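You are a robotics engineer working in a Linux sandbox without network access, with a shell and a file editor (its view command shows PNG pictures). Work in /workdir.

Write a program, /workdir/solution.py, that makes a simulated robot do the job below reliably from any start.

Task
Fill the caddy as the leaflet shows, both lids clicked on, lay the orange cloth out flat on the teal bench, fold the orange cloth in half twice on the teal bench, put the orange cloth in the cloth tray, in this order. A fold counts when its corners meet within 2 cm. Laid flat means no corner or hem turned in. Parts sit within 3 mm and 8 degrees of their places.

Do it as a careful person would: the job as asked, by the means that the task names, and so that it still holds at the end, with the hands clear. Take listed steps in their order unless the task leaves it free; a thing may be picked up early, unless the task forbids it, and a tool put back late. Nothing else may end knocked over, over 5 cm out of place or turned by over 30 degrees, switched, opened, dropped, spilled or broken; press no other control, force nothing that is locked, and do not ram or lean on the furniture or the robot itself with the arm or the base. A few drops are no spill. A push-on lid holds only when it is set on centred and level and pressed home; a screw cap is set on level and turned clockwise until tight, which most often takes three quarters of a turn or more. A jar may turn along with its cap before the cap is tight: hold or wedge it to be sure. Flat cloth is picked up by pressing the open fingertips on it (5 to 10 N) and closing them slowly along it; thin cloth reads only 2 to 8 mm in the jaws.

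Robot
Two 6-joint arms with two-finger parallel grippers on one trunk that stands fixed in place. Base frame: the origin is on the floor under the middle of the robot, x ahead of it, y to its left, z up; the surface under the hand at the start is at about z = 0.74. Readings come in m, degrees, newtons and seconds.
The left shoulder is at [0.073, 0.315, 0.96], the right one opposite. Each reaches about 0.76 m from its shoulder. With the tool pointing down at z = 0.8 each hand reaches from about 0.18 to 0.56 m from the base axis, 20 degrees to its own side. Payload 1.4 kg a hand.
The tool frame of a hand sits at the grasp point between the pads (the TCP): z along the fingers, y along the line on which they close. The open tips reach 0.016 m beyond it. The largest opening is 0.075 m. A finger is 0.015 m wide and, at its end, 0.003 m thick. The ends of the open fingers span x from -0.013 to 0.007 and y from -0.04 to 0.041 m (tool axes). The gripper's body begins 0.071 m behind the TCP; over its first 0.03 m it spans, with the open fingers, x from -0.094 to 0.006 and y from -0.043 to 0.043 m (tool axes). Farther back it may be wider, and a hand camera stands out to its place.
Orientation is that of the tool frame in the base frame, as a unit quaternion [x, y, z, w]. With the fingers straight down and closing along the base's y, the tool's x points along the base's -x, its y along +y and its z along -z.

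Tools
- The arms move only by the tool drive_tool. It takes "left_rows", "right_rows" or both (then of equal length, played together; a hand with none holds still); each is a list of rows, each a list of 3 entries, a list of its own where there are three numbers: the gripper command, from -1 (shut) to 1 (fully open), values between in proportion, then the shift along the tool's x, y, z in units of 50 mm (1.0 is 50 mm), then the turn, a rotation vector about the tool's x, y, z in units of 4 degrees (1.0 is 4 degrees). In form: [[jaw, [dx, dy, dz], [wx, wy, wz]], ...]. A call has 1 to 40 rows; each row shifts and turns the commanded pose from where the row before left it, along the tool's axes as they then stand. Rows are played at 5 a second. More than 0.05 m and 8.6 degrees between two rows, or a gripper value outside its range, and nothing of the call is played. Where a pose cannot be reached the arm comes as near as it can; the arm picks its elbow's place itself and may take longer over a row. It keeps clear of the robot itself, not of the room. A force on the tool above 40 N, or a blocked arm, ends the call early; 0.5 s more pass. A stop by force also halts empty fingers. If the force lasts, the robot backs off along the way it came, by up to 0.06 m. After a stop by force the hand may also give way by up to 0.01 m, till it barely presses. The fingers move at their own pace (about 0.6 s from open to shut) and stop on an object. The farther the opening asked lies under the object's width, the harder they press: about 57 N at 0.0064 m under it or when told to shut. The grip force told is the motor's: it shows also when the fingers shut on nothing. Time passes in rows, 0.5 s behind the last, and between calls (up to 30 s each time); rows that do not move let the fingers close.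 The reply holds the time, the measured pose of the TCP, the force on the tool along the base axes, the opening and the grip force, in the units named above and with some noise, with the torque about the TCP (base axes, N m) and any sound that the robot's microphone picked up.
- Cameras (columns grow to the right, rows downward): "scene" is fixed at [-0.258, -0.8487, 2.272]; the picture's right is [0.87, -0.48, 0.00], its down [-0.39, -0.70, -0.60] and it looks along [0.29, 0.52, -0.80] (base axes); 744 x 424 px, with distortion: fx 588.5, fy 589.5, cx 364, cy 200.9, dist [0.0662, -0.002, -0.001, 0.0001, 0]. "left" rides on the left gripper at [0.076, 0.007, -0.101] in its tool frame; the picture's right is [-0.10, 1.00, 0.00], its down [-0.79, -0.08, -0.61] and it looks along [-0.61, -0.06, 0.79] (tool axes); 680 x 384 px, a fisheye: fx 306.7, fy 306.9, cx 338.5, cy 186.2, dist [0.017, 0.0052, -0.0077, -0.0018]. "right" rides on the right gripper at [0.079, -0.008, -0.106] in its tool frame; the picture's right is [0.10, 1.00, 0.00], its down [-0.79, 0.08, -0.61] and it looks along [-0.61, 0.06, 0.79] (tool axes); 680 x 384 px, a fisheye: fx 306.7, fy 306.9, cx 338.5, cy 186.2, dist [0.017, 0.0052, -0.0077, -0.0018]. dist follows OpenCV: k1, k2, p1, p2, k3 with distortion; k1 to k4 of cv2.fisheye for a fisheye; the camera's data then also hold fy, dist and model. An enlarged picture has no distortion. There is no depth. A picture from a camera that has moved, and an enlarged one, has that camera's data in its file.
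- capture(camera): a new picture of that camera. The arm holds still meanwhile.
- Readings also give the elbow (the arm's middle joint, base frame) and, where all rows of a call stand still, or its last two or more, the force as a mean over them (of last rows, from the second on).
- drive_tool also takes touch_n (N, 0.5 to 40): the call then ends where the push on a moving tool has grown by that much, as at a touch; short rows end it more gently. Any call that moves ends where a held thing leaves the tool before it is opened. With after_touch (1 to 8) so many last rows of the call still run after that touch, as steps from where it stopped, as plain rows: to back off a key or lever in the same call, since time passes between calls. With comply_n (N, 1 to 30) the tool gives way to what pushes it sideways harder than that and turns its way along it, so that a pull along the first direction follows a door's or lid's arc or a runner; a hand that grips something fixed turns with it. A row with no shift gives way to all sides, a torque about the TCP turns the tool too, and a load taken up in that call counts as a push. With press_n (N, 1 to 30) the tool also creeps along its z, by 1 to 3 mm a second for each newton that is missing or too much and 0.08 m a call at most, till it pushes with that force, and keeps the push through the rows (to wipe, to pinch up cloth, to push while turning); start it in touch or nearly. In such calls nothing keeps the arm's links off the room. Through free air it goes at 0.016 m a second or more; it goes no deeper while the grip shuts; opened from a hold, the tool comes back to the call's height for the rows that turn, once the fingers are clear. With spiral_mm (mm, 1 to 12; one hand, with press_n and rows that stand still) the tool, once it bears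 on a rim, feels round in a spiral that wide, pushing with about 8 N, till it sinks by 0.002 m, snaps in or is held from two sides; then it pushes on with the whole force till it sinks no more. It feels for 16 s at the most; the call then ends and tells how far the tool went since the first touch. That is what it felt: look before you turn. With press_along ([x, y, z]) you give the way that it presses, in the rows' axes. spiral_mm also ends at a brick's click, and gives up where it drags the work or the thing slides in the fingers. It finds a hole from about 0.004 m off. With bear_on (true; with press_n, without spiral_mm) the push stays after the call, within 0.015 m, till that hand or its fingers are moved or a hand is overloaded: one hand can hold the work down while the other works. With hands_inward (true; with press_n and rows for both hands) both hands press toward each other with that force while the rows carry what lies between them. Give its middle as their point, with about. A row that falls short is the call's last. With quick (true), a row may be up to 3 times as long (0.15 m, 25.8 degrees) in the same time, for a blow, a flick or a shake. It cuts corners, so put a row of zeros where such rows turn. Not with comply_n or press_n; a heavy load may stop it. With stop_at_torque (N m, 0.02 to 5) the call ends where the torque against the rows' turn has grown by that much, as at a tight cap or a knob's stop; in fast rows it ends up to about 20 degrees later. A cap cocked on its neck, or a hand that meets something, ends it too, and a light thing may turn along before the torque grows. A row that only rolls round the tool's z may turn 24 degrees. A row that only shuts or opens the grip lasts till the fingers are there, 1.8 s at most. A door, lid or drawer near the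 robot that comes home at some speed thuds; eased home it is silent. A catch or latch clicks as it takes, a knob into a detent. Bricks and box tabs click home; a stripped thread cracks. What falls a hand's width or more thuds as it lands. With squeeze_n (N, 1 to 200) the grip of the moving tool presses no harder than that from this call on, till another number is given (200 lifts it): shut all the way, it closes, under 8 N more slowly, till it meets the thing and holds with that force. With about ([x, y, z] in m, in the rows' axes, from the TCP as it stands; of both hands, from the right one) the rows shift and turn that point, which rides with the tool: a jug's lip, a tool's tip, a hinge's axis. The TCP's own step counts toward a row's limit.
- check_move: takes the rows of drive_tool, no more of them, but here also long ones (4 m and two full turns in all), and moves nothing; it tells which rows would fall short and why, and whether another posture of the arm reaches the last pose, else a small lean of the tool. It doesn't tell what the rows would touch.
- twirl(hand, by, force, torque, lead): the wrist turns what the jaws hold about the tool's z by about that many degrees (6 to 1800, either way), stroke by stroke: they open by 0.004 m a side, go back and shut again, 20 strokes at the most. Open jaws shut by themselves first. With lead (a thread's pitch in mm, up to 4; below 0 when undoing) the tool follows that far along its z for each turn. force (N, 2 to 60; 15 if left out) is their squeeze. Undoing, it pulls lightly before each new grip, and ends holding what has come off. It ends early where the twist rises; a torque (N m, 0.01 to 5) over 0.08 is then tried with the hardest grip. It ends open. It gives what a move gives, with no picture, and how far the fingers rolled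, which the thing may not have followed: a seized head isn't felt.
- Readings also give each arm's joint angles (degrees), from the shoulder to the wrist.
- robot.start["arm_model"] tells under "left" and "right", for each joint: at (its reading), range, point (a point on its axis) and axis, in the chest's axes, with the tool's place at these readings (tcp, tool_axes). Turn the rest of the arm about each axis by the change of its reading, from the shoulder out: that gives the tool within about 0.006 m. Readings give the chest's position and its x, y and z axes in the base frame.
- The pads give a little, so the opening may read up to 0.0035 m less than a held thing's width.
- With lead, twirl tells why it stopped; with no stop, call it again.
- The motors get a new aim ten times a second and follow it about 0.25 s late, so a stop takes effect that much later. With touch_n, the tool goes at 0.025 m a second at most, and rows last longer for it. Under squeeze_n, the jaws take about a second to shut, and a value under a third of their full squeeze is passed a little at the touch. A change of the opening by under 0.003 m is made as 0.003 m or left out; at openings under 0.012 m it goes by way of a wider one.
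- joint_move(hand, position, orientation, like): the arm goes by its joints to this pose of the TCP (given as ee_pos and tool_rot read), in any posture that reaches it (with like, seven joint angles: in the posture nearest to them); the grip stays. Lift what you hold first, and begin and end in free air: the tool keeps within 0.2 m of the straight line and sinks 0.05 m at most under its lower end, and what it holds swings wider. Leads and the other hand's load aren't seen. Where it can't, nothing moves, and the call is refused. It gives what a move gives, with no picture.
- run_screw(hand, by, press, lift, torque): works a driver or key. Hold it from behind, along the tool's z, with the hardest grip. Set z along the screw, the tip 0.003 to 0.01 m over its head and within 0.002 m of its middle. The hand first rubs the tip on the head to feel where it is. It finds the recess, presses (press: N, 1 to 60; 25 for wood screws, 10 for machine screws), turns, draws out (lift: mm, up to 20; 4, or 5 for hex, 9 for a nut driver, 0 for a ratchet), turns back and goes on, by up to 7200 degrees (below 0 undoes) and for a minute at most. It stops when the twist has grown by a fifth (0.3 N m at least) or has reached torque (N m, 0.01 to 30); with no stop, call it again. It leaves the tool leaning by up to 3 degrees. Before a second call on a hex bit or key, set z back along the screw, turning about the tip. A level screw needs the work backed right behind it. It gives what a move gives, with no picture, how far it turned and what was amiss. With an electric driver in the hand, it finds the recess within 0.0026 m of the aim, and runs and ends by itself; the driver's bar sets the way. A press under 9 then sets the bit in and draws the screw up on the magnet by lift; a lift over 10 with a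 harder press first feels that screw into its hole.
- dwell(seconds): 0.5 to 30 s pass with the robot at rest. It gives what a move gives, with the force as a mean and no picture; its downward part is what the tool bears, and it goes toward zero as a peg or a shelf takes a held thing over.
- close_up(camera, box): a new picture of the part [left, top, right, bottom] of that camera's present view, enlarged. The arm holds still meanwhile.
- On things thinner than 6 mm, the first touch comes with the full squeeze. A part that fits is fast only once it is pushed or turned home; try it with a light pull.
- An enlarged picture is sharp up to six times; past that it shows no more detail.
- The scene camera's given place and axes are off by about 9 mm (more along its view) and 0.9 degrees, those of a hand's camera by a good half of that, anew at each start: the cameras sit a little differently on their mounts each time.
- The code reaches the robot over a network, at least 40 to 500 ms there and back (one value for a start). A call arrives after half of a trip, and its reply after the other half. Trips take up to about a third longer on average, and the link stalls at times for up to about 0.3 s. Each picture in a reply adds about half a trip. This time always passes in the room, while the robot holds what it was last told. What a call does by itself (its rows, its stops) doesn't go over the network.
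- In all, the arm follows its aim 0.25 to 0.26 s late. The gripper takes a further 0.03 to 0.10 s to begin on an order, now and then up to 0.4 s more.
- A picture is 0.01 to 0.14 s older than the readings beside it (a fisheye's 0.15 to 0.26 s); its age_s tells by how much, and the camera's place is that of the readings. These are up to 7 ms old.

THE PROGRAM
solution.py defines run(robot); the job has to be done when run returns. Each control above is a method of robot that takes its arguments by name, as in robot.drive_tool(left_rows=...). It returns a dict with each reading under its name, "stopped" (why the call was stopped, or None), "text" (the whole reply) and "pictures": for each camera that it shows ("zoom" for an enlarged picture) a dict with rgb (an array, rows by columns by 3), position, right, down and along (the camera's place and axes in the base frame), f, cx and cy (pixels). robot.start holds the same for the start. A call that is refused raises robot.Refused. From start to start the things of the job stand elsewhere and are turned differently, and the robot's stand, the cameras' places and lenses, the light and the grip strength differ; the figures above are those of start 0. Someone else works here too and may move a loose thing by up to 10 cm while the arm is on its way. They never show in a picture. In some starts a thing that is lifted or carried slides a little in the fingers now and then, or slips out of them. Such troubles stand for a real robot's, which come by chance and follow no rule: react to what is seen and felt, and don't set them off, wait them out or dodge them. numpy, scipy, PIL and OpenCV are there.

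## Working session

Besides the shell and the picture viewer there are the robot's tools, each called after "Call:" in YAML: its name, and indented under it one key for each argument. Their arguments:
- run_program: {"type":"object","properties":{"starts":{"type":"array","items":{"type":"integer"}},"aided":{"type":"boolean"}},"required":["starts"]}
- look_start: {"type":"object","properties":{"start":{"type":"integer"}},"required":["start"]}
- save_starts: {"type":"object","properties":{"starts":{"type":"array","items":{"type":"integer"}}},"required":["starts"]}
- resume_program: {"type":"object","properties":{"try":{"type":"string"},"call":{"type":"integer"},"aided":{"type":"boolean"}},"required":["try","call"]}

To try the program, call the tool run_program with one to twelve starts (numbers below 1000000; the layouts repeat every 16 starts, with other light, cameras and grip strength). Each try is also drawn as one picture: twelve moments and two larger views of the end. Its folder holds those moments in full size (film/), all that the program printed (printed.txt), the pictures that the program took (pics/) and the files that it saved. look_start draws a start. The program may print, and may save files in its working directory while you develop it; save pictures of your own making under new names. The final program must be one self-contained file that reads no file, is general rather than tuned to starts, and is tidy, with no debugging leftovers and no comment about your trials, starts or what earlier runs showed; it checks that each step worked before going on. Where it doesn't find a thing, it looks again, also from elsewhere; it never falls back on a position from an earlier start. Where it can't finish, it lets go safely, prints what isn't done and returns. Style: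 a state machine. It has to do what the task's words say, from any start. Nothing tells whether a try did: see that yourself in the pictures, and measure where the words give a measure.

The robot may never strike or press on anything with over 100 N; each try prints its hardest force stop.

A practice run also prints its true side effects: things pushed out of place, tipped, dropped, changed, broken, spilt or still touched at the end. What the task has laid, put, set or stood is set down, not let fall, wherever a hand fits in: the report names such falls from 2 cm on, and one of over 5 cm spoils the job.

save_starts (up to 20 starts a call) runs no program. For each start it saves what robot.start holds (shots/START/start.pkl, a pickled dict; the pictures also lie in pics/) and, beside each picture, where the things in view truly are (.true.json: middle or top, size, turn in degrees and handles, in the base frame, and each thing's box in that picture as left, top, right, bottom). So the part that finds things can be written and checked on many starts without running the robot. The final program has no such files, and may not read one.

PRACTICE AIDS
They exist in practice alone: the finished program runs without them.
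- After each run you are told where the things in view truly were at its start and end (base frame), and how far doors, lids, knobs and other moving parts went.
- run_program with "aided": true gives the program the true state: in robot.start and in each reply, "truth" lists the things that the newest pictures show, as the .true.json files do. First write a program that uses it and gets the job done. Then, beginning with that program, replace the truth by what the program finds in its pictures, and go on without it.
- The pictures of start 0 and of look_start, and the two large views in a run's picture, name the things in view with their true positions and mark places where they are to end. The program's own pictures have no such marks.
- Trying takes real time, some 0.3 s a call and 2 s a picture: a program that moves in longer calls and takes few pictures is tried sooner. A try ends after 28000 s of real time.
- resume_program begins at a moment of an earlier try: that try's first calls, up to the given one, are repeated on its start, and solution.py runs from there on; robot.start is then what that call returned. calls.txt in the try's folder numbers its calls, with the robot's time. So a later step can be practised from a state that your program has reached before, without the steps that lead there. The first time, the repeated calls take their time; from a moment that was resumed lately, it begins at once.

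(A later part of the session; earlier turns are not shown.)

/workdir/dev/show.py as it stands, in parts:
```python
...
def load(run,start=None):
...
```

```bash
cd /workdir; cat src/p2_picture.py src/p3_survey.py
```

```text
# ------------------------------------------------------------------ pictures

HUES = {"red": (-12, 14), "orange": (17, 39), "yellow": (42, 68), "green": (100, 150),
        "teal": (155, 194), "blue": (200, 235)}
Outline = namedtuple("Outline", "points tangents inward")
Edges = namedtuple("Edges", "points misses slopes tried")


class Picture:
    """A picture with its lens and the pose of its camera."""

    def __init__(self, data):
        self.rgb = data["rgb"]
        self.pose = Pose(np.array(data["position"], float),
                         squared_up(np.array([data["right"], data["down"], data["along"]]).T))
        self.focal = np.array([data["f"], data.get("fy", data["f"])])
        self.centre = np.array([data["cx"], data["cy"]])
        self.fisheye = data.get("model") == "fisheye"
        self.dist = np.array(data.get("dist", np.zeros(4)), float)
        self.size = np.array(self.rgb.shape[1::-1])
        self.zoom = self.focal[0] / 307
        smooth = cv2.GaussianBlur(self.rgb.astype(np.float32) / 255, (0, 0), 0.7)
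        self.hue, self.saturation, self.value = cv2.split(cv2.cvtColor(smooth, cv2.COLOR_RGB2HSV))
        light = (self.rgb.astype(np.float32) / 255) ** 2.2
        self.light = cv2.GaussianBlur(light, (0, 0), 0.7) * (100 / np.percentile(light[::4, ::4, 1], 70))
        self.clear = np.zeros(self.rgb.shape[:2], np.uint8)
        self.clear[2:-2, 2:-2] = 1
        if self.fisheye:
            rows, columns = np.indices(self.clear.shape)
            self.clear[np.hypot(columns - self.centre[0], rows - self.centre[1]) > 1.06 * self.focal[0]] = 0

    def _bend(self, square):
        k = self.dist
        square = np.minimum(square, 2.1)
        return 1 + square * (k[0] + square * (k[1] + square * (k[2] + square * k[3])))

    def project(self, points):
        local = to_local(self.pose, points)
        flat, depth = local[..., :2], local[..., 2:]
        if self.fisheye:
            off = norm(flat)[..., None] + 1e-12
            angle = np.arctan2(off, depth)
            return flat / off * angle * self._bend(angle ** 2) * self.focal + self.centre
        return flat / np.maximum(depth, 1e-3) * self.focal + self.centre

    def rays(self, pixels):
        flat = (np.asarray(pixels, float) - self.centre) / self.focal
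        if not self.fisheye:
            return unit(np.concatenate([flat, np.ones_like(flat[..., :1])], -1)) @ self.pose.R.T
        angle = off = norm(flat)[..., None] + 1e-12
        for _ in range(5):
            angle = off / self._bend(angle ** 2)
        return np.concatenate([flat / off * np.sin(angle), np.cos(angle)], -1) @ self.pose.R.T

    def on_plane(self, pixels, z):
        rays = self.rays(pixels)
        return self.pose.p + rays * (z - self.pose.p[2]) / np.minimum(rays[..., 2:], -1e-3)

    def colour(self, name):
        """The mask of one colour."""
        if name == "dark":
            return (self.value < 0.42) & (self.saturation < 0.33)
        if name == "pale":
            return (self.value > 0.4) & (self.saturation < 0.25)
        low, high = HUES[name]
        floor = {"teal": 0.28, "orange": 0.55, "yellow": 0.5, "red": 0.45}.get(name, 0.38)
        return ((self.hue - low) % 360 < high - low) & (self.saturation > floor) & (self.value > 0.12)

    def mix(self, *weights):
        """A weighted sum of the channels, in linear light scaled to the picture's middle brightness."""
        return self.light @ np.float32(weights)

    @staticmethod
    def read(image, pixels, outside=0.0):
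        """An image's values at an array of pixels."""
        pixels = np.asarray(pixels, np.float32)
        grid = pixels if pixels.ndim == 3 else pixels.reshape(-1, 1, 2)
        values = cv2.remap(image.astype(np.float32), grid, None, cv2.INTER_LINEAR,
                           borderMode=cv2.BORDER_CONSTANT, borderValue=[outside] * 3)
        return values.reshape(pixels.shape[:-1] + image.shape[2:])

    def shape(self, points):
        """The mask of the convex body that these points span."""
        mask = np.zeros_like(self.clear)
        points = points[to_local(self.pose, points)[:, 2] > (-0.02 if self.fisheye else 0.005)]
        if len(points) > 2:
            pixels = np.rint(self.project(points).clip(-20000, 20000)).astype(np.int32)
            cv2.fillConvexPoly(mask, cv2.convexHull(pixels), 1)
        return mask

    def hide(self, points):
        self.clear[self.shape(points) > 0] = 0

    def edges(self, image, outline, reach, floor):
        """Find where an image rises on the way out across an outline; any change counts in a colour image."""
        points, tangents, inward = outline
        at = self.project(points)
        along = unit(self.project(points + tangents * 1e-4) - at)
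        out = along[:, ::-1] * [1, -1]
        out *= -np.sign(((self.project(points + inward * 1e-4) - at) * out).sum(1))[:, None]
        seen = np.all([self.read(self.clear, at + out * side) > 0.99 for side in (-2, 2)], 0) if len(at) else []
        if not np.any(seen):
            return Edges(np.zeros((0, 3)), np.zeros(0), np.zeros((0, 3)), 0)
        points, at, along, out = points[seen], at[seen], along[seen], out[seen]
        steps = np.arange(-reach - 3, reach + 3.01, 0.5)
        lines = at[:, None] + out[:, None] * steps[:, None]
        profile = sum(self.read(image, lines + along[:, None] * side) for side in (-1.5, 0, 1.5)) / 3
        rise = gaussian_filter1d(profile, 1.4, axis=1, order=1) * 2
        rise = (norm(rise) if rise.ndim == 3 else rise) * (self.read(self.clear, lines) > 0.99)
        peaks = (rise >= np.roll(rise, 1, 1)) & (rise >= np.roll(rise, -1, 1)) & (np.abs(steps) <= reach)
        best = (rise * peaks * np.exp(-0.5 * (steps / reach) ** 2)).argmax(1).clip(1, len(steps) - 2)
        rows = np.arange(len(at))
        before, peak, after = (rise[rows, best + k] for k in (-1, 0, 1))
        found = peaks[rows, best] & (peak > floor) & (before != 0) & (after != 0)
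        offset = steps[best] + 0.25 * (before - after) / np.minimum(before - 2 * peak + after, -1e-9)
        slopes = np.stack([((self.project(points + axis * 1e-5) - at) * out).sum(1) for axis in np.eye(3)], 1) / 1e-5
        return Edges(points[found], -offset[found], slopes[found], len(at))


def joined(outlines):
    return Outline(*map(np.vstack, zip(*outlines)))


def placed(pose, outline):
    return Outline(to_world(pose, outline.points), outline.tangents @ pose.R.T, outline.inward @ pose.R.T)


def segment(a, b, inward, spacing, spare=0.002):
    length = norm(b - a)
    parts = np.linspace(spare, length - spare, max(int(length / spacing), 2))[:, None] / length
    return Outline(a + (b - a) * parts, np.tile(unit(b - a), (len(parts), 1)), np.tile(inward, (len(parts), 1)))


def circle(centre, radius, count=32):
    angles = np.arange(count) * 2 * np.pi / count
    out = np.column_stack([np.cos(angles), np.sin(angles), np.zeros(count)])
    return Outline(centre + radius * out, np.cross(UP, out), -out)


def block(low, high, count=2):
    """A lattice of points that fills a box."""
    return np.array(list(itertools.product(*np.linspace(low, high, count).T)))


def finger_points(opening, margin=0.0):
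    """Points on each of the two fingers, in tool axes: slices of nine from the tip to the root."""
    slices = ((TIP + margin, -0.007, 0.003), (-0.012, -0.026, 0.008), (-0.03, -0.039, 0.015), (-0.05, -0.06, 0.024),
              (-0.071, -0.094, 0.026))
    points = np.vstack([np.unique(block([back - margin, -margin, z], [0.006 + margin, thick + margin, z], 3), axis=0)
                        for z, back, thick in slices]) + [0, opening / 2, 0]
    return points, points * [1, -1, 1]


def hand_points(opening):
    """Points on the fingers, and points on the gripper's body and camera, in tool axes."""
    fingers = np.vstack([np.vstack([points, (points[:-9] + points[9:]) / 2]) for points in finger_points(opening)])
    body = block([-0.094, -0.055, -0.13], [0.006, 0.055, -0.071], 5)
    shell = (np.abs(body - body.mean(0)) > np.ptp(body, axis=0) * 0.49).any(1)
    return fingers, np.vstack([body[shell], block([0.05, -0.025, -0.135], [0.098, 0.025, -0.097], 3)])


def robust_step(misses, slopes, offset, information, scale, noise):
    """The change of parameters that best cancels the misses, given a prior; and the information after it."""
    step = np.zeros(len(offset))
    for widen in (4, 2, 1, 1, 1):
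        weights = 1 / (1 + ((misses + slopes @ step) / (scale * widen)) ** 2) ** 2 / noise ** 2
        total = slopes.T @ (weights[:, None] * slopes) + information
        step = -np.linalg.solve(total, slopes.T @ (weights * misses) + information @ offset)
    return step, total


class Plan:
    """A grid over the bench, on which pictures are seen from above."""

    def __init__(self, low, high, cell):
        self.low, self.cell = np.array(low), cell
        self.xy = np.stack(np.meshgrid(*(np.arange(a, b, cell) for a, b in zip(low, high)), indexing="ij"), -1)

    def pixels(self, picture, z):
        return picture.project(np.dstack([self.xy, np.full(self.xy.shape[:2], z)]))

    def view(self, picture, image, z):
        return picture.read(image * picture.clear, self.pixels(picture, z))

    def index(self, points):
        return (np.asarray(points)[..., :2] - self.low) / self.cell

    def place(self, index):
        return self.low + np.asarray(index) * self.cell


# ---------------------------------------------------- calibration and fixtures

Fixture = namedtuple("Fixture", "index half height colour contrast holes")
HOLES = {"dispenser": (0.004, 0.0638, 0.02275), "tube": (0.004, 0.0159, 0.01375),
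         "dropper": (0.004, -0.024, 0.01575), "blower": (0.004, -0.0679, 0.01775)}
FIXTURES = {"caddy": Fixture(38, (0.037, 0.105), 0.026, "dark", (-0.3, 1.0, 0.0), list(HOLES.values())),
            "tray": Fixture(41, (0.1168, 0.1168), 0.023, "blue", (0.0, 1.0, -0.28), [])}
ARM_MEAN = vec(np.zeros(12), np.radians([3.0, -0.4]), np.zeros(5))
ARM_SPREAD = vec([0.005] * 3, np.radians([0.3] * 3), np.radians([0.4, 0.4, 0.9, 2.6, 1.4, 1.2, 3.5, 0.4]),
                 [0.007, 0.004, 0.003], np.radians([0.3, 0.3]))
PICTURE_SPREAD = vec([0.0006] * 3, np.radians([0.15] * 3))
FIXTURE_SPREAD = vec(0.02, 0.02, 0.2)
REACHES = (9, 7, 5, 4, 3, 2, 1.5, 1.5)
SURPRISE = 50
BENCH = Plan((0.1, -0.75), (0.9, 0.9), 0.004)


def box_outline(fixture, eye):
    """The silhouette of a fixture, in its own axes, as seen from a point."""
    corners = [vec(a * fixture.half[0], b * fixture.half[1], 0) for a, b in ((1, 1), (-1, 1), (-1, -1), (1, -1))]
    outward = [towards(angle) for angle in (90, 180, 270, 0)]
    facing = [(eye - corner) @ out > 0 for corner, out in zip(corners, outward)]
    top, spare, parts = UP * fixture.height, 0.003 if fixture.holes else 0.015, []
    for i, corner in enumerate(corners):
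        lift, inward = (0, UP) if facing[i] else (top, -outward[i])
        parts.append(segment(corner + lift, corners[(i + 1) % 4] + lift, inward, 0.005, spare))
        if fixture.holes and facing[i] != facing[i - 1]:
            parts.append(segment(corner, corner + top, -outward[i - 1 if facing[i] else i], 0.005))
    return joined(parts)


def finger_outline():
    """The silhouette of the open fingers from the hand's camera, in tool axes."""
    pad = OPEN / 2
    corners = np.array([(-0.038, pad, -0.0297), (-0.0072, pad, TIP), (0.006, pad, TIP), (0.006, 0.0404, TIP),
                        (0.006, 0.0452, -0.012), (0.006, 0.0567, -0.0397)])
    inward = np.array([(1, 0, 0), (0, 0, -1), (0, 0, -1), (0, -1, 0), (0, -1, 0)], float)
    return joined([segment(a * mirror, b * mirror, way * mirror, 0.0015, 0.001)
                   for mirror in ([1, 1, 1], [1, -1, 1]) for a, b, way in zip(corners, corners[1:], inward)])


class Survey:
    """Joint estimate of how the arms and their cameras truly sit and of where caddy and tray stand.

    For each arm the state holds the camera's shift and turn on its mount and the errors of the joints;
    for each fixture it holds x, y and yaw.
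    """

    def __init__(self, arms):
        self.first = {arm: 19 * i for i, arm in enumerate(arms)}
        self.state = vec(ARM_MEAN, ARM_MEAN, np.zeros(6))
        self.spread = np.diag(vec(ARM_SPREAD, ARM_SPREAD, FIXTURE_SPREAD, FIXTURE_SPREAD) ** 2)
        self.known = set()
        self._share()

    def pose_of(self, name, state=None):
        x, y, yaw = (self.state if state is None else state)[FIXTURES[name].index:][:3]
        return Pose(vec(x, y, BENCH_Z), turn(UP * yaw))

    def loosen(self, name, share):
        """Allow for a fixture having been nudged."""
        part = slice(FIXTURES[name].index, FIXTURES[name].index + 3)
        self.spread[part, part] += np.diag((FIXTURE_SPREAD * share) ** 2)

    def _aim(self, picture, state):
        """Give a picture the poses of its tool and its camera; the last six values are its own error."""
        arm, own = picture.arm, state[self.first[picture.arm]:][:19]
        tool = arm.true_pose(picture.q, own[6:])
        picture.tool = Pose(tool.p + state[-6:-3], turn(state[-3:]) @ tool.R)
        picture.pose = Pose(to_world(picture.tool, picture.mount.p + own[:3]),
                            picture.tool.R @ turn(own[3:6]) @ picture.mount.R)

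    def adopt(self, picture, arm):
        """Pose a fresh picture by the calibration and mask the gripper in it."""
        read = arm.chain.forward(arm.q)
        picture.arm, picture.q = arm, arm.q
        picture.mount = Pose(to_local(read, picture.pose.p), read.R.T @ picture.pose.R)
        self._aim(picture, vec(self.state, np.zeros(6)))
        picture.unmasked, picture.opening = picture.clear, arm.width
        self._mask(picture)
        return picture

    def _mask(self, picture):
        picture.clear = picture.unmasked.copy()
        doubt = np.sqrt(np.diag(self.spread)[self.first[picture.arm]:][:3].mean())
        for points in finger_points(picture.opening, 0.001 + doubt):
            for part in (points[:18], points[9:]):
                picture.hide(to_world(picture.tool, part))
        picture.hide(to_world(picture.tool, block([-0.1, -0.06, -0.13], [0.007, 0.06, -0.062 + doubt], 6)))

    def _slopes(self, picture, edges, name, state):
        """How the edges' misses depend on the state."""
        arm, first, g = picture.arm, self.first[picture.arm], edges.slopes
        slopes = np.zeros((len(g), len(state)))
        swivel = np.cross(edges.points - picture.pose.p, g)
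        slopes[:, first:first + 6] = -np.hstack([g @ picture.tool.R, swivel @ picture.tool.R])
        if name is not None:
            twist = -np.hstack([g, np.cross(edges.points - picture.tool.p, g)])
            slopes[:, first + 6:first + 19] = twist @ arm.error_jacobian(picture.q)
            slopes[:, -6:] = twist
            index = FIXTURES[name].index
            slopes[:, index:index + 2] = g[:, :2]
            slopes[:, index + 2] = np.cross(edges.points - self.pose_of(name, state).p, g)[:, 2]
        return slopes

    def _prior(self):
        return vec(self.state, np.zeros(6)), block_diag(np.linalg.inv(self.spread), np.diag(PICTURE_SPREAD ** -2))

    def _accept(self, picture, state, information):
        self.state, self.spread = state[:-6], np.linalg.inv(information)[:-6, :-6]
        self._aim(picture, state)
        self._share()

    def _share(self):
        for arm, first in self.first.items():
            arm.errors = self.state[first + 6:first + 19]

    def observe_fingers(self, picture):
        """Refine a camera's place on its mount by the open fingers. False if they were not made out."""
        mean, information = self._prior()
        state, green, picture.clear = mean.copy(), picture.mix(0, 1, 0), picture.unmasked
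        for reach in (40, 25, 15, 9, 5, 3, 2, 1.5):
            self._aim(picture, state)
            edges = picture.edges(green, placed(picture.tool, finger_outline()), reach, 3)
            slopes = self._slopes(picture, edges, None, state)
            step, total = robust_step(edges.misses, slopes, state - mean, information, reach / 3, 0.4 * reach)
            state += step
        found = np.sum(np.abs(edges.misses + slopes @ step) < 0.6) > 0.75 * len(finger_outline().points)
        self._accept(picture, *((state, total) if found else (mean, information)))
        self._mask(picture)
        return found

    def match(self, picture, name):
        """Where a fixture's footprint matches a picture best, as x, y and yaw."""
        fixture = FIXTURES[name]
        inside = picture.colour(fixture.colour).astype(np.float32)
        body, teal = (BENCH.view(picture, image, BENCH_Z + fixture.height / 2)
                      for image in (inside, picture.colour("teal")))
        size = int((np.hypot(*fixture.half) + 0.04) / BENCH.cell)
        grid = np.moveaxis(np.indices((2 * size + 1,) * 2) - size, 0, -1) * BENCH.cell
        best = (-np.inf, None)
        for yaw in np.radians(np.arange(-90, 90, 3) if fixture.holes else np.arange(-45, 45, 3)):
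            beyond = (np.abs(grid @ turn(UP * yaw)[:2, :2]) - fixture.half).max(-1)
            core, rim = np.float32(beyond < 0), np.float32((beyond > 0.004) & (beyond < 0.03))
            core, rim = core / core.sum(), rim / rim.sum()
            score = (cv2.filter2D(body, -1, core - rim, borderType=cv2.BORDER_CONSTANT)
                     + cv2.filter2D(teal, -1, 0.7 * rim - core, borderType=cv2.BORDER_CONSTANT))
            cell = np.unravel_index(score.argmax(), score.shape)
            if score[cell] > best[0]:
                best = score[cell], vec(BENCH.place(cell), yaw)
        return best[1] if best[0] > 0.6 else None

    def _fit(self, picture, name, mean, information, start, reaches):
        """Fit the state to a fixture's edges; gives the share of the edges that agree, state and information."""
        fixture, state = FIXTURES[name], start.copy()
        contrast, green = picture.mix(*fixture.contrast), picture.mix(0, 1, 0)
        for reach in reaches:
            self._aim(picture, state)
            pose = self.pose_of(name, state)
            outline = box_outline(fixture, to_local(pose, picture.pose.p))
            found = [picture.edges(contrast, placed(pose, outline), reach * picture.zoom, 1.5)]
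            if fixture.holes and reach < 6:
                rims = joined([circle(vec(x, y, fixture.height), radius) for x, y, radius in fixture.holes])
                found.append(picture.edges(green, placed(pose, rims), reach * picture.zoom, 1.0))
            misses = np.hstack([edges.misses for edges in found]) / picture.zoom
            slopes = np.vstack([self._slopes(picture, edges, name, state) for edges in found]) / picture.zoom
            step, total = robust_step(misses, slopes, state - mean, information, reach / 3, 0.25 * reach)
            state += step
        agree = np.sum(np.abs(misses + slopes @ step) < 0.6)
        if (state - mean) @ information @ (state - mean) > SURPRISE:
            agree = 0
        return agree / max(sum(edges.tried for edges in found), 110), state, total

    def observe(self, picture, name, search=True):
        """Refine the state by a fixture that a picture shows. False if it was not made out."""
        before, fits = (picture.tool, picture.pose), []
        if name in self.known:
            mean, information = self._prior()
            fits.append(self._fit(picture, name, mean, information, mean, REACHES))
            picture.tool, picture.pose = before
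        place = self.match(picture, name) if search and not (fits and fits[0][0] > 0.8) else None
        if place is not None:
            period = 2 * np.pi if FIXTURES[name].holes else np.pi / 2
            for yaw in np.arange(place[2], place[2] + period - 0.1, np.pi):
                yaw += period * np.round((self.state[FIXTURES[name].index + 2] - yaw) / period)
                fits.append(self._refit(picture, name, vec(place[:2], yaw)))
            picture.tool, picture.pose = before
        share, state, information = max(fits, key=lambda fit: fit[0], default=(0, None, None))
        if share < (0.65 if name in self.known else 0.8):
            return False
        self._accept(picture, state, information)
        self.known.add(name)
        return True

    def _refit(self, picture, name, place):
        """Fit from a place found anew: as the calibration's error if that explains it, else as a move."""
        part = slice(FIXTURES[name].index, FIXTURES[name].index + 3)
        mean, information = self._prior()
        free_mean, free = mean.copy(), self.spread.copy()
        free_mean[part], free[part, :], free[:, part] = place, 0, 0
        free[part, part] = np.diag(FIXTURE_SPREAD ** 2)
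        free_information = information.copy()
        free_information[:-6, :-6] = np.linalg.inv(free)
        _, state, total = moved = self._fit(picture, name, free_mean, free_information, free_mean, REACHES)
        if name not in self.known:
            return moved
        state = state - np.linalg.solve(total - free_information + information,
                                        information @ (state - mean) - free_information @ (state - free_mean))
        if (state - mean) @ information @ (state - mean) > SURPRISE:
            return moved
        return self._fit(picture, name, mean, information, state, REACHES[2:])
```

```bash
cd /workdir; cat src/dbg.py src/x0.py src/x3.py src/build.sh; cat dev/gap.py dev/gap2.py dev/dry.sh dev/show.py
```

```text
import pickle as _pk, time as _tm, os as _os, traceback as _tb
LOG = []
def log(*a):
    LOG.append(a)
def say(*a):
    LOG.append(('say', ' '.join(np.array2string(x, precision=4, suppress_small=True, max_line_width=200) if isinstance(x, np.ndarray) else (f'{x:.4f}' if isinstance(x, float) else str(x)) for x in a)))
def dump():
    _pk.dump(LOG, open('log.pkl', 'wb'))
    open('say.txt', 'w').write('\n'.join(e[1] for e in LOG if e[0] == 'say')+'\n')
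_call = Motion.call
def _logged(self, control, **arguments):
    r = _call(self, control, **arguments)
    self.calls = getattr(self, 'calls', 0) + 1
    if r.get('truth'): self.truth = {**getattr(self,'truth',{}), **{t['name']: t for t in r['truth'] if 'centre' in t or 'bench' in t['name']}}
    LOG.append(('call', self.calls, control, arguments, r))
    return r
Motion.call = _logged
_look = Hands.look
def _looked(self, arm, *a, **k):
    p = _look(self, arm, *a, **k)
    LOG.append(('look', self.calls, arm.name, tuple(p.pose), tuple(p.tool), p.opening, self.survey.state.copy()))
    return p
Hands.look = _looked
def truth(m, name):
    return {**{t['name']: t for t in m.robot.start.get('truth', []) if 'centre' in t or 'bench' in t['name']}, **getattr(m, 'truth', {})}[name]
def gauge(m):
    if 'centre' not in truth(m,'cloth tray'): m.truth['cloth tray']['centre']=m.truth['cloth tray']['top']
    return vec((m.survey.pose_of('caddy').p[:2] - truth(m, 'cleaning caddy')['centre'][:2] + m.survey.pose_of('tray').p[:2] - truth(m, 'cloth tray')['centre'][:2]) / 2, 0)
class _P(_pk.Pickler):
    def persistent_id(self, o):
        if o is _ROBOT[0]: return 'robot'
        if isinstance(o, type) and globals().get(o.__name__) is o and o.__module__ == __name__: return 'class:' + o.__name__
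class _U(_pk.Unpickler):
    def persistent_load(self, i): return _ROBOT[0] if i == 'robot' else globals()[i[6:]]
_ROBOT = [None]
def checkpoint(m, obj=None, tag=''):
    say('checkpoint', m.calls, tag, 't=%.0f' % m.reply.get('time_s',0))
    reply, m.reply = m.reply, {k: v for k, v in m.reply.items() if k != 'pictures'}
    _P(open('ck%d.pkl' % m.calls, 'wb')).dump(obj or m); m.reply = reply
def restore(path):
    o = _U(open(path, 'rb')).load(); m = getattr(o, 'hands', o)
    for a in m.arms.values(): a.__dict__.setdefault('astray', False); a.chain=Chain(_ROBOT[0].start['arm_model'][a.name], np.array(_ROBOT[0].start['chest position'])) if 'FAKE' in globals() else a.chain
    return o
def guarded(robot, work):
    _ROBOT[0] = robot
    try: work(robot)
    except Exception as e: say("EXC",repr(e),[(f.name,f.lineno) for f in _tb.extract_tb(e.__traceback__)][1:]); print("EXC",repr(e)[:150])
    finally: dump()
def run(robot): guarded(robot, work)
def corners(m): return np.array(truth(m,'orange cloth')['own_corners'])+gauge(m)
def mm(a): return str((np.asarray(a)*1e3).round().astype(int).tolist())
def tell(m,tag):
    t=truth(m,'orange cloth'); say(tag,m.calls,'open',t['lies_open'],'top',t['top_z'],mm(corners(m)))
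def _js(s):
    import json; return json.load(open(f'/workdir/shots/{s}/pics/000_scene.true.json'))['things']
def layout(robot):
    if 'FAKE' in globals(): return FAKE
    def key(T): return np.array([t for t in T if t['name']=='orange cloth'][0]['own_corners'])
    k=int(np.argmin([np.abs(key(_js(s))-key(robot.start['truth'])).sum() for s in range(16)]))
    base=_pk.load(open(f'/workdir/shots/{k}/start.pkl','rb'))['pictures']['scene']
    return k+16*int(norm(np.array(base['position'])-robot.start['pictures']['scene']['position'])>1e-3)
def begin(robot):
    """fresh: calibrate; resumed: the checkpoint whose hands stand as now"""
    import glob
    if 'FAKE' in globals():
        m=restore(glob.glob('/workdir/runs/018_start%d/ck*.pkl'%(FAKE%16))[0]); m.posts={}; m.variant=FAKE; m.stage=0
        for a in m.arms.values(): a.told=a.chain.forward(a.q)
        return m
    if robot.start['time_s']>1:
        for f in sorted(glob.glob('/workdir/runs/0[2-9][2-9]_*/ck*.pkl')+glob.glob('/workdir/runs/0[3-9][01]_*/ck*.pkl')):
            o=restore(f); m=getattr(o,'hands',o)
            if abs(m.reply['time_s']-robot.start['time_s'])<1 and all(norm(a.chain.forward(a.q).p-robot.start[a.name+'_ee_pos'])<.001 for a in m.arms.values()): return o
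        raise Trouble('no checkpoint')
    m=Hands(robot); m.variant=layout(robot); m.stage=0; m.calibrate()
    m.truth={**{t['name']:t for t in robot.start['truth'] if 'centre' in t},**m.truth}; checkpoint(m); return m
CLOTH=.30
ZONE=Plan((0.14,-0.6),(0.8,0.5),0.002)
AHEAD,SIDEWAYS=vec(1,0,0),vec(0,1,0)
def site(m):
    X=m.survey.pose_of('caddy').p[0]; return vec(np.clip(X-.09,.40,.43),m.survey.pose_of('tray').p[1]+(.31 if X>.51 else .30 if X>.46 else .29),BENCH_Z)
def at(arm): return stance_of(arm.pose)
def go(m,ways,step=.015,**o):
    if not m.sweep({a:[Stance(*w) for w in way] for a,way in ways.items()},step,**o): say('sweep cut',m.calls,m.reply['stopped'],re.findall(r'out of reach.*',m.reply['text']))
def pinch(m,pts,opening=.05,force=6,rows=10):
    st=m.stances({a:Stance(vec(p[:2],BENCH_Z+.001),yaw,0) for a,(p,yaw) in pts.items()},opening,.03)
    goals={a:tipped(*s) for a,s in st.items()}
    over=m.stances({a:s._replace(tip=s.tip+UP*.08) for a,s in st.items()},opening)
    m.travel({a:tipped(*s) for a,s in over.items()},height=.86,jaws=opening)
    m.straight({a:shifted(g,UP*.012) for a,g in goals.items()},.012,rest=1); m.settle({a:shifted(g,UP*.012) for a,g in goals.items()},.0015,2)
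    m.straight(goals,.004)
    m.push({a:-UP*force for a in goals}); before={a:at(a).tip for a in goals}
    for _ in range(5):
        if m.grip(goals,0,int(max(a.jaw for a in goals)/.005)+1) and m.grip(goals,0,2): break
        say('  cut',m.reply['stopped'][:34],[round(norm(a.told.p-a.chain.forward(a.q).p),3) for a in goals])
        lost=[a for a in goals if a.name in (m.reply['stopped'] or '')]
        if lost: m.push({a:-UP*force for a in lost})
    for a,g in goals.items(): say(' pinch',a.name,m.calls,'%.0f %.0f'%st[a][1:],'w %.1f'%(a.width*1e3),'at',mm(st[a].tip[:2]),'miss',mm(before[a]-st[a].tip),mm(at(a).tip-st[a].tip))
    return st
def watch(m,arm,target,alone):
    s=np.sign(arm.chain.base[1])
    for lean,dist,yaw in itertools.product((5,10,15,20,25,30,40),(.44,.40),(-s*55,-s*70,-s*40,-s*20,0)):
        g=m.viewing(arm,target,pointing(yaw,lean),dist,down=24)
        if arm.comfortable(g) and (alone or np.all((arm.balls(g)[:,1]-target[1])*s>BALL_RADII)): return g
    raise Trouble('no view')
def see(m,target,tag='',arms=None):
    arms=arms or (m.left,m.right)
    m.travel({a:watch(m,a,target,len(arms)==1) for a in arms},height=.88,rest=1,jaws=OPEN)
    P=[m.look(a) for a in arms]; m.grip(arms,0.,1); P+=[m.look(a) for a in arms]
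    if 'FAKE' in globals():
        q=corners(m)*[1,1,0]+UP*.74 if tag=='heap' else m.model
        return np.vstack([np.linspace(q[i],q[i-1],100) for i in range(4)])[:,:2],q
    orange=np.max([ZONE.view(p,p.colour('orange'),BENCH_Z+.002) for p in P],0)>.5
    bare=np.max([ZONE.view(p,p.colour('teal')|p.colour('blue'),BENCH_Z+.002) for p in P],0)>.5
    mask=np.uint8(orange&~bare)
    c=max(cv2.findContours(mask,cv2.RETR_EXTERNAL,cv2.CHAIN_APPROX_NONE)[0],key=cv2.contourArea)
    outline=ZONE.place(c[:,0,::-1]); hull=ZONE.place(cv2.convexHull(c)[:,0,::-1])
    idx=np.array(list(itertools.combinations(range(len(hull)),4))); q=hull[idx]
    d1,d2=q[:,2]-q[:,0],q[:,3]-q[:,1]; quad=q[np.abs(d1[:,0]*d2[:,1]-d1[:,1]*d2[:,0]).argmax()]
    area=cv2.contourArea(c)*ZONE.cell**2
    log('see',m.calls,tag,outline,quad,corners(m)); tell(m,tag); say('  area %.2f'%(area/CLOTH**2),'sides',mm(norm(quad-np.roll(quad,1,0))))
    return outline,np.column_stack([quad,[BENCH_Z]*4])
def ordered(quad):
    """near-left, near-right, far-right, far-left"""
    d=quad-quad.mean(0); q=quad[np.argsort(np.arctan2(d[:,1],d[:,0]))]
    return np.roll(q,-np.argmin((q+np.roll(q,-1,0))[:,0]),0)
def inward(outline,c,r=.04):
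    near=outline[norm(outline-c[:2])<r]; return unit(vec(near.mean(0)-c[:2],0))
def release(m,arms,outs=None,opening=.045):
    if outs:
        m.grip(arms,.014,3); go(m,{a:[(vec((at(a).tip+o*.01)[:2],.7425),*at(a)[1:]),(vec((at(a).tip+o*.035)[:2],.7425),*at(a)[1:])] for a,o in zip(arms,outs)},.006)
    else: m.grip(arms,opening,4)
    go(m,{a:[(at(a).tip+UP*.07,*at(a)[1:])] for a in arms},rest=1,jaws=opening)
    for a in arms: m.look(a)
def spread(m,outline,quad,k,press):
    L,R=m.left,m.right; s=site(m); q=ordered(quad); pts=(q[k],q[(k+1)%4]) if k!=2 else (q[3],q[2]); side=1 if k==2 else -1
    spin=(90-heading(pts[0]-pts[1])+180)%360-180
    st=pinch(m,{a:(c+inward(outline,c)*.018,y-spin/2) for a,c,y in zip((L,R),pts,(-45,45))})
    yaws=[np.clip(st[a].yaw+spin,-100,100) for a in (L,R)]
    ta,tb=at(L).tip,at(R).tip; half=norm(ta-tb)/2; mid=(ta+tb)/2; way=heading(ta-tb); spin=(90-way+180)%360-180
    def both(*ws,way=90,ys=(-30,30)): return {a:[(p+towards(way)*h*k,y,0) for p,h in ws] for a,k,y in zip((L,R),(1,-1),ys)}
    def join(*ws): return {a:sum((w[a] for w in ws),[]) for a in (L,R)}
    top=vec(s[:2],1.06); y0=[st[a].yaw for a in (L,R)]
    go(m,join(both((mid+UP*.05,half),(vec((mid+s)[:2]/2,.98),half),way=way,ys=y0),*[both((top,half),way=way+spin*f,ys=np.array(y0)*(1-f)+np.array([-30,30])*f) for f in (.33,.67,1)]),.02); rec=[]
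    full=CLOTH/2-.012
    while half<full:
        half=min(half+.012,full); go(m,both((top,half)),.02,rest=1); got=norm(at(L).tip-at(R).tip)/2
        rec.append('%.0f/%.0f %.0f %.0f'%(half*1e3,got*1e3,L.force[1],R.force[1]))
        if half-got>.005: break
    half=norm(at(L).tip-at(R).tip)/2; say('  half',rec)
    X=AHEAD*side; run=.21 if side<0 else .16
    low=.765 if press==1 else .747
    go(m,join(both((vec(s[:2],1.05)-X*run,half),(vec(s[:2],1.02)-X*(run-.03),half)),both((vec(s[:2],.785)+X*.075,half),(vec(s[:2],low+.008)+X*.11,half),(vec(s[:2],low)+X*.137,half),ys=yaws)),.015,rest=1)
    say('  laid',L.width,R.width,mm([at(a).tip for a in (L,R)]),'yaw',[round(at(a).yaw) for a in (L,R)],np.round(yaws)); release(m,(L,R),[unit(X+SIDEWAYS),unit(X-SIDEWAYS)] if press==2 else None)
    m.model=s+.15*np.array([[1,1,0],[1,-1,0],[-1,-1,0],[-1,1,0.]])
def true_side(m,quad):
    q=ordered(quad); c=corners(m); d=norm(q[:,None,:2]-c[None,:,:2]); who,miss=d.argmin(1),d.min(1)
    cost=[miss[k]+miss[(k+1)%4]+(0 if (who[k]-who[(k+1)%4])%2 else 1)+.2*(CLOTH-norm(q[k]-q[(k+1)%4]))+(.012 if k==0 else 0) for k in range(4)]
    say('  side',int(np.argmin(cost)),mm(miss)); return int(np.argmin(cost))
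def arc(t,e,y,h): return [((t+e)/2+(t-e)/2*np.cos(a)+UP*(h*np.sin(a)+.012*a/np.pi),y,0) for a in np.linspace(0,np.pi,9)[1:]]
def fold_over(m,starts,ends,yaws,inside,opening):
    """corners onto corners"""
    L,R=m.left,m.right; v=unit(starts[0]-starts[1]); u=unit(ends[0]-starts[0]); k=inside/2**.5
    st=pinch(m,{a:(c+(u-v*s)*k,y) for a,c,y,s in zip((L,R),starts,yaws,(1,-1))},opening)
    ways={a:arc(at(a).tip,e-v*s*k,st[a].yaw,.11) for a,e,s in zip((L,R),ends,(1,-1))}
    go(m,ways,.012,rest=1); say('  ends',mm([at(a).tip for a in (L,R)]),'aim',mm(ends)); release(m,(L,R))
def fold_hung(m,pts,end,way,opening,drag=.11):
    """lift by the middle line, lay down along way so that the line's middle ends at end"""
    st=pinch(m,pts,opening); mid=np.mean([s.tip for s in st.values()],0); end=vec(end[:2],BENCH_Z); go0=end-way*(.15+drag)
    steps=[mid+UP*.05,mid+UP*.17,go0+UP*.17,go0+way*.04+UP*.14,go0+way*.10+UP*.115,end-way*.04+UP*.025,end+UP*.01]
    go(m,{a:[(d+st[a].tip-mid,pts[a][1],0) for d in steps] for a in st},.012,rest=1); say('  ends',mm([at(a).tip for a in st]),[(a.width,round(at(a).yaw),round(at(a).lean)) for a in st]); release(m,list(st))
def carry(m,quad,style):
    R=m.right; q=ordered(quad); mid=q.mean(0); tray=m.survey.pose_of('tray').p+UP*.004
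    K=q[np.argmin(norm(q-corners(m).mean(0)))]; m.park(m.left)
    if style=='centre': p,way,length=mid,AHEAD,0; yaw=0
    elif style=='K': way=unit(K-mid); p=K-way*.035; length=.18; yaw=(heading(way)+90)%180-90
    else: way=m.crease*(1 if style=='crease' else -1); p=mid+way*.055; length=.13; yaw=(heading(way)+90+60)%180-60
    st=pinch(m,{R:(p,yaw)},.07)[R]; end=tray+(p-mid); h=max(length,.1)
    go(m,{R:[(w,st.yaw,0) for w in (p+UP*.05,p+UP*(h+.06),end-way*length*1.3+UP*(h+.05),end-way*length*1.1+UP*h,end+UP*.02,end+way*.02+UP*.015)]},.015,rest=1)
    say('  ends',mm(at(R).tip),R.width); release(m,(R,)); m.model=tray+(q-mid); see(m,tray,'tray',(R,))
PLANS={0:(0,'A','crease'),2:(1,'A','K'),4:(2,'A','free'),8:(0,'B','centre'),12:(1,'A','centre'),15:(2,'C','crease'),
       16:(2,'B','free'),18:(0,'C','centre'),20:(1,'B','crease'),24:(1,'C','free'),28:(2,'B','K'),31:(0,'A','crease')}
def meet(m,tag):
    c=corners(m); d=norm(c[:,None]-c[None]); say(tag,'gaps',mm(sorted(d[np.triu_indices(4,1)])))
def work(robot):
    m=begin(robot); press,style,how=PLANS[m.variant]; say(m.variant,press,style,how); s=site(m)
    o,q=see(m,s,'heap'); spread(m,o,q,0,press)
    for n in range(4):
        o,q=see(m,s,'r%d'%n); checkpoint(m)
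        if truth(m,'orange cloth')['lies_open']>=.94 and n or n==3 or 'FAKE' in globals() and n==2: break
        spread(m,o,q,true_side(m,q) if 'FAKE' not in globals() else (3,2)[n],press)
    if truth(m,'orange cloth')['lies_open']<.88 and 'FAKE' not in globals(): return
    a,b,c,d=ordered(q); Y=SIDEWAYS; X=AHEAD; L,R=m.left,m.right
    def rect(p,hx,hy): m.model=p+np.array([[1,1,0],[1,-1,0],[-1,-1,0],[-1,1,0.]])*[hx,hy,0]
    def two(p,q,yaws,inside): v=unit(p-q); return {L:(p-v*inside,yaws[0]),R:(q+v*inside,yaws[1])}
    if style=='A':
        k=1 if s[1]>0 else -1
        fold_hung(m,two(*[(c+d)/2,(a+b)/2][::k],(0,0),.015),s-Y*k*.11,-Y*k,.05); rect(s-Y*k*.035,.15,.075)
    else: fold_hung(m,two((a+d)/2,(b+c)/2,(-90,90),.015),vec(.30,s[1],0),-X,.05); rect(vec(.375,s[1:]),.075,.15)
    o,q=see(m,s,'fold1'); meet(m,'fold1'); checkpoint(m); a,b,c,d=ordered(q); mid=q.mean(0)
    if style=='A': fold_hung(m,two((a+d)/2,(b+c)/2,(-90,90),.018),vec(.30,mid[1],0),-X,.065); m.crease=-X; rect(vec(.375,mid[1:]),.075,.075)
    else:
        end=vec(mid[0],s[1]-.12,BENCH_Z); m.crease=-Y; rect(end+Y*.075,.075,.075)
        if style=='B': m.park(L); fold_hung(m,{R:(mid,0)},end,-Y,.07)
        else: fold_hung(m,two((a+b)/2,(c+d)/2,(-90,90),.014),end,-Y,.055)
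    o,q=see(m,s,'fold2'); meet(m,'fold2'); checkpoint(m)
    carry(m,q,how); meet(m,'tray')
#!/bin/bash
cd /workdir/src; cat $(ls p[0-9]_*.py) "$@" > ../solution.py; python3 -c "import ast;ast.parse(open('../solution.py').read())"
from show import *
import re
def arms(s):
    st=pickle.load(open('/workdir/shots/%d/start.pkl'%(s%16),'rb')); return [Arm(n,st) for n in HANDS]
D=[]
for d in sorted(glob.glob('/workdir/runs/0[12]*_start*')):
    try: LOG=pickle.load(open(d+'/log.pkl','rb'))
    except Exception: continue
    A=arms(int(d.split('start')[1]))
    for e in LOG:
        if e[0]=='call' and e[2]=='drive_tool':
            r=e[4]; n=len(e[3].get('left_rows') or e[3].get('right_rows'))
            for a in A: a.read(r)
            hit='meet the other' in r['text']
            rows=[int(v) for v in re.findall(r'\d+',re.findall(r'can: rows? ([^(]*)',r['text'])[0])] if hit else []
            D.append((d.split('/')[-1],e[1],hit,rows,n,[a.q for a in A],[a.width for a in A],re.findall(r'out of reach.*',r['text'])))
pickle.dump(D,open('gap.pkl','wb')); A=arms(0)
for d in D:
    B=[a.balls(a.chain.forward(q)) for a,q in zip(A,d[5])]; g=norm(B[0][:,None]-B[1][None])-BALL_RADII-BALL_RADII[:,None]
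    if d[2] or g.min()<.012: print(d[:5],'gap %.0f'%(g.min()*1e3),np.unravel_index(g.argmin(),g.shape)[0],np.unravel_index(g.argmin(),g.shape)[1],re.findall(r'short by [\d.]+ m',' '.join(d[7]))[:2])
from lib import *
import re
D=pickle.load(open('gap.pkl','rb')); st=pickle.load(open('/workdir/shots/0/start.pkl','rb')); A=[Arm(n,st) for n in HANDS]
last=None
for d in D:
    if not d[2]: continue
    P=[a.chain.forward(q) for a,q in zip(A,d[5])]
    B=[a.balls(p) for a,p in zip(A,P)]; g=norm(B[0][:,None]-B[1][None])-BALL_RADII-BALL_RADII[:,None]
    o=np.argsort(g,axis=None)[:2]
    pts=[to_world(p,np.vstack(hand_points(w))) for p,w in zip(P,d[6])]; dd=norm(pts[0][:,None]-pts[1]); i,j=np.unravel_index(dd.argmin(),dd.shape)
    print(d[0][1:3],d[0][9:],d[1],d[3][0],'/',d[4],[(int(g.flat[k]*1e3),*map(int,divmod(k,9))) for k in o],'cloud %.0f'%(dd.min()*1e3),(to_local(P[0],pts[0][i])*100).round().astype(int),(to_local(P[1],pts[1][j])*100).round().astype(int),re.findall(r'short by ([\d.]+)',' '.join(d[7]))[:2])
for k in "$@"; do b=$((k%16)); n=$(ls ../runs/018_start$b/ck* | grep -o 'ck[0-9]*' | tr -d ck); echo "== $k"; K=$k python3 fake.py 018_start$b $n v | grep -E "${G:-EXC|calls|UNRE|pinch}" | cut -c1-${W:-60} | awk '{printf "%s | ", $0} END {print ""}'; done
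from lib import *
def load(run,start=None):
    d=glob.glob('/workdir/runs/%03d_start%s'%(run,'*' if start is None else start))[0]
    LOG=pickle.load(open(d+'/log.pkl','rb')); calls={e[1]:e for e in LOG if e[0]=='call'}; P={}
    for e in LOG:
        if e[0]=='look':
            r=calls[e[1]][4]; p=Picture(list(r['pictures'].values())[0]); p.pose=Pose(*e[3]); p.tool=Pose(*e[4]); p.opening=e[5]; p.state=e[6]; p.hand=e[2]; p.truth={t['name']:t for t in r.get('truth',[])}
            p.unmasked=p.clear.copy()
            for pts in finger_points(p.opening,.002):
                for part in (pts[:18],pts[9:]): p.hide(to_world(p.tool,part))
            p.hide(to_world(p.tool, block([-0.1, -0.06, -0.13], [0.007, 0.06, -0.061], 6)))
            P[e[1]]=p
    return LOG,calls,P
if __name__=='__main__':
    LOG,calls,P=load(int(sys.argv[1]),sys.argv[2]); ims=[]
    for n,p in P.items():
        im=bgr(p); im[p.clear==0]//=2; sv=Survey([]); sv.state=p.state
        for name in FIXTURES:
            po=sv.pose_of(name); dots(im,p.project(placed(po,box_outline(FIXTURES[name],to_local(po,p.pose.p))).points),(0,0,255))
        cv2.putText(im,str(n),(5,28),0,1,(0,255,255),2); ims.append(im)
    sheet(ims,4,450)
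```

```bash
cd /workdir/dev; python3 gap.py >/dev/null; python3 gap2.py | cut -c1-150; cat fake.py lib.py; python3 - <<'E'
import pickle
D=pickle.load(open('/workdir/dev/gap.pkl','rb'))
print([d[7] for d in D if d[2]][-3:])
E
```

```text
18 0 34 3 / 6 [(-18, 2, 1), (4, 5, 5)] cloud 9 [-9 -5 -7] [ -9   5 -10] ['0.034']
18 12 36 4 / 7 [(-30, 2, 1), (0, 2, 3)] cloud 6 [-9 -6 -7] [ -7   6 -12] ['0.016', '0.009']
18 15 33 1 / 6 [(-29, 2, 1), (6, 3, 1)] cloud 8 [ -4  -5 -10] [-9  6 -7] ['0.003', '0.013']
18 2 35 12 / 13 [(-34, 2, 1), (5, 5, 5)] cloud 5 [-9 -5 -7] [-7  5 -7] ['0.007']
18 4 34 4 / 7 [(-32, 2, 1), (-5, 5, 5)] cloud 6 [ -4  -5 -10] [-9  6 -7] ['0.02']
18 8 38 2 / 6 [(-17, 2, 1), (10, 5, 5)] cloud 8 [-9 -6 -7] [-8  6 -6] ['0.02']
23 0 60 4 / 10 [(-20, 2, 1), (0, 2, 2)] cloud 7 [-9 -6 -7] [ -9   0 -10] ['0.005']
23 12 61 7 / 13 [(-12, 2, 1), (0, 2, 2)] cloud 24 [ -2  -5 -13] [-9  6 -7] ['0.023']
23 15 68 3 / 32 [(-23, 8, 5), (-1, 7, 5)] cloud 89 [  1  -5 -12] [-9 -5 -7] ['0.009', '0.012']
23 16 73 9 / 10 [(-17, 8, 5), (-3, 8, 3)] cloud 66 [-4 -6 -7] [-9 -6 -7] ['0.023', '0.019']
23 18 101 9 / 10 [(-12, 5, 8), (-4, 3, 8)] cloud 28 [-9  5 -7] [ 10   2 -13] ['0.004']
23 2 108 10 / 10 [(-15, 5, 8), (-6, 3, 8)] cloud 23 [-9  6 -7] [ 10   2 -13] ['0.005', '0.014']
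23 20 134 13 / 40 [(10, 2, 4), (13, 1, 1)] cloud 34 [-9  5 -7] [  1   5 -12] ['0.006']
23 24 60 7 / 10 [(-25, 5, 7), (-22, 5, 8)] cloud 27 [-9  6 -7] [-8  6 -6] ['0.034', '0.024']
23 28 61 6 / 12 [(-20, 2, 1), (-8, 2, 2)] cloud 17 [-9 -6 -7] [-9 -3 -7] ['0.014']
23 31 63 4 / 10 [(-30, 2, 1), (-27, 2, 2)] cloud 6 [-8 -5 -6] [-9 -3 -7] ['0.015']
23 4 131 23 / 40 [(6, 1, 1), (8, 2, 4)] cloud 38 [-9  5 -7] [  1   5 -12] ['0.003']
24 0 74 11 / 40 [(16, 8, 3), (20, 8, 5)] cloud 100 [  1  -5 -13] [-9 -5 -7] ['0.01']
24 0 89 14 / 17 [(30, 8, 3), (37, 7, 3)] cloud 94 [ -7  -5 -13] [-9 -5 -7] ['0.022']
24 12 69 19 / 22 [(23, 3, 8), (31, 5, 8)] cloud 95 [-9  5 -7] [-9  6 -9] ['0.015']
24 15 101 34 / 38 [(14, 5, 5), (29, 3, 3)] cloud 53 [-9  1 -7] [-9 -3 -7] ['0.003']
24 15 103 1 / 8 [(14, 5, 5), (30, 3, 3)] cloud 54 [-9  4 -7] [-9 -5 -7] ['0.004']
24 16 79 20 / 21 [(20, 8, 3), (22, 8, 5)] cloud 112 [  1  -5 -10] [-9 -5 -7] ['0.02', '0.019']
24 18 63 15 / 17 [(31, 8, 1), (35, 8, 3)] cloud 122 [ -7  -5 -10] [-9 -6 -7] ['0.006']
24 2 93 13 / 15 [(5, 1, 4), (16, 3, 7)] cloud 52 [-7  6 -7] [ 10   2 -13] ['0.023']
24 24 75 26 / 40 [(20, 5, 8), (23, 3, 8)] cloud 107 [-9 -5 -7] [  1   5 -12] ['0.004']
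24 28 67 12 / 17 [(34, 2, 8), (45, 3, 8)] cloud 115 [-9  6 -7] [ -9   6 -13] ['0.008']
24 31 129 8 / 39 [(19, 8, 3), (20, 8, 5)] cloud 113 [ -2  -5 -13] [-9 -5 -7] ['0.005']
24 31 130 1 / 24 [(18, 8, 3), (19, 8, 5)] cloud 111 [ -2  -5 -13] [-9 -5 -7] ['0.013']
24 31 131 2 / 40 [(18, 8, 5), (19, 8, 3)] cloud 106 [ -2  -5 -13] [-9 -5 -7] ['0.005']
24 31 133 2 / 8 [(20, 8, 5), (20, 8, 3)] cloud 105 [ -2  -5 -13] [-9 -6 -7] ['0.006']
24 31 136 2 / 2 [(21, 8, 5), (22, 8, 3)] cloud 109 [ -2  -5 -12] [-9 -6 -7] ['0.006']
24 4 83 9 / 40 [(17, 8, 5), (22, 8, 3)] cloud 112 [  1  -5 -10] [-9 -6 -7] ['0.014']
24 4 138 12 / 40 [(15, 8, 5), (25, 7, 5)] cloud 117 [-9 -5 -7] [ 10  -2 -13] ['0.007']
24 4 139 1 / 29 [(15, 8, 5), (25, 7, 5)] cloud 118 [ -7  -5 -12] [  1  -6 -13] ['0.011']
24 4 140 1 / 40 [(13, 8, 5), (23, 7, 5)] cloud 117 [ -7  -5 -12] [  1  -5 -13] ['0.017']
24 8 95 13 / 17 [(33, 3, 8), (42, 2, 8)] cloud 92 [-9  5 -7] [ -9   6 -13] ['0.005']
"""kinematic dry run: python3 fake.py RUN_START CALL"""
import sys,pickle,os,numpy as np,copy
from scipy.spatial.transform import Rotation as Ro
G={'__name__':'sol','FAKE':int(os.environ.get('K',0))}; exec(compile(open('/workdir/solution.py').read(),'solution.py','exec'),G)
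class Fake:
    class Refused(Exception): pass
    def __init__(s,run,call):
        LOG=pickle.load(open(f'/workdir/runs/{run}/log.pkl','rb')); C=[e for e in LOG if e[0]=='call' and e[1]<=call]
        st=pickle.load(open('/workdir/shots/%d/start.pkl'%(int(run.split('start')[1])%16),'rb'))
        s.start={**st,**[e[4] for e in C if 'left_ee_pos' in e[4]][-1]}; s.start['pictures']=st['pictures']; s.t=0; s.n=0
        s.arms={n:G['Arm'](n,st) for n in ('left','right')}
        for a in s.arms.values(): a.read(s.start); a.told=a.chain.forward(a.q)
        s.truth=[t for e in C for t in e[4].get('truth',[])]
    def reply(s,**k):
        s.n+=1; r={'time_s':s.t,'stopped':None,'text':'','pictures':{},'truth':s.truth}
        for n,a in s.arms.items():
            p=a.chain.forward(a.q); q=np.zeros(7); q[G['JOINTS']]=np.degrees(a.q)
            r.update({n+'_ee_pos':p.p,n+'_tool_rot':Ro.from_matrix(p.R).as_quat(),n+'_joint angles':q,n+'_width':max(a.jaw,.002),n+'_finger_force':0,n+'_force':np.zeros(3),n+'_torque':np.zeros(3)})
        r.update(k); return r
    def drive_tool(s,**k):
        for n,a in s.arms.items():
            rows=k.get(n+'_rows') or []
            for j,d,w in rows:
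                a.told=G['Pose'](a.told.p+a.told.R@np.array(d)*.05,a.told.R@G['turn'](np.radians(w)*4)); a.jaw=(j+1)/2*.075
                q=a.chain.inverse(a.told)
                if a.chain.room(q)<-.01: print('UNREACHABLE',s.n,n,a.told.p)
                else: a.q=a.q+np.sign(q-a.q)*np.maximum(np.abs(q-a.q)-a.drag[1],0)
            if rows: dt=len(rows)*.2
        s.t+=dt+.8; return s.reply()
    def joint_move(s,hand,position,orientation,like=None):
        a=s.arms[hand]; a.told=G['Pose'](np.array(position),Ro.from_quat(orientation).as_matrix()); return s.reply()
    def dwell(s,seconds): s.t+=seconds; return s.reply()
    def pic(s,camera):
        d=dict(s.start['pictures'][camera])
        if camera in s.arms:
            a=s.arms[camera]; t=a.chain.forward(a.q); R=t.R@a.mount.R
            d.update(position=t.p+t.R@a.mount.p,right=R[:,0],down=R[:,1],along=R[:,2])
        return d
    def capture(s,camera): return s.reply(pictures={camera:s.pic(camera)})
    def close_up(s,camera,box): return s.reply(pictures={'zoom':s.pic(camera)})
os.makedirs('/tmp/fake',exist_ok=True); os.chdir('/tmp/fake')
r=Fake(sys.argv[1],int(sys.argv[2])); G['run'](r); print('calls',r.n,'t %.0f'%r.t)
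if len(sys.argv)>3: print(open('say.txt').read())
import glob,pickle,sys,time
for f in sorted(glob.glob('/workdir/src/p[0-9]_*.py')): exec(compile(open(f).read(),f,'exec'))
np.set_printoptions(precision=2,suppress=True,linewidth=190)
from sheet import sheet
def tr(T,name): return [t for t in T if t['name']==name][-1]
def bgr(p,k=1): return cv2.resize(p.rgb[...,::-1],None,fx=k,fy=k,interpolation=cv2.INTER_CUBIC)
def dots(im,px,c=(0,255,0),k=1,r=1):
    for u in px:
        if np.abs(u).max()<1e4: cv2.circle(im,(int(((u[0]+.5)*k-.5)*8),int(((u[1]+.5)*k-.5)*8)),r*8,c,-1,cv2.LINE_AA,3)
[['out of reach, approached as far as the arm can: row 1 (row 1: the arm would meet the other arm; short by 0.011 m and 2.0 degrees)'], ['out of reach, approached as far as the arm can: row 1 (row 1: the arm would meet the other arm; short by 0.017 m and 2.0 degrees)'], ['out of reach, approached as far as the arm can: row 13 (row 13: the arm would meet the other arm; short by 0.005 m and 0.0 degrees)']]
```

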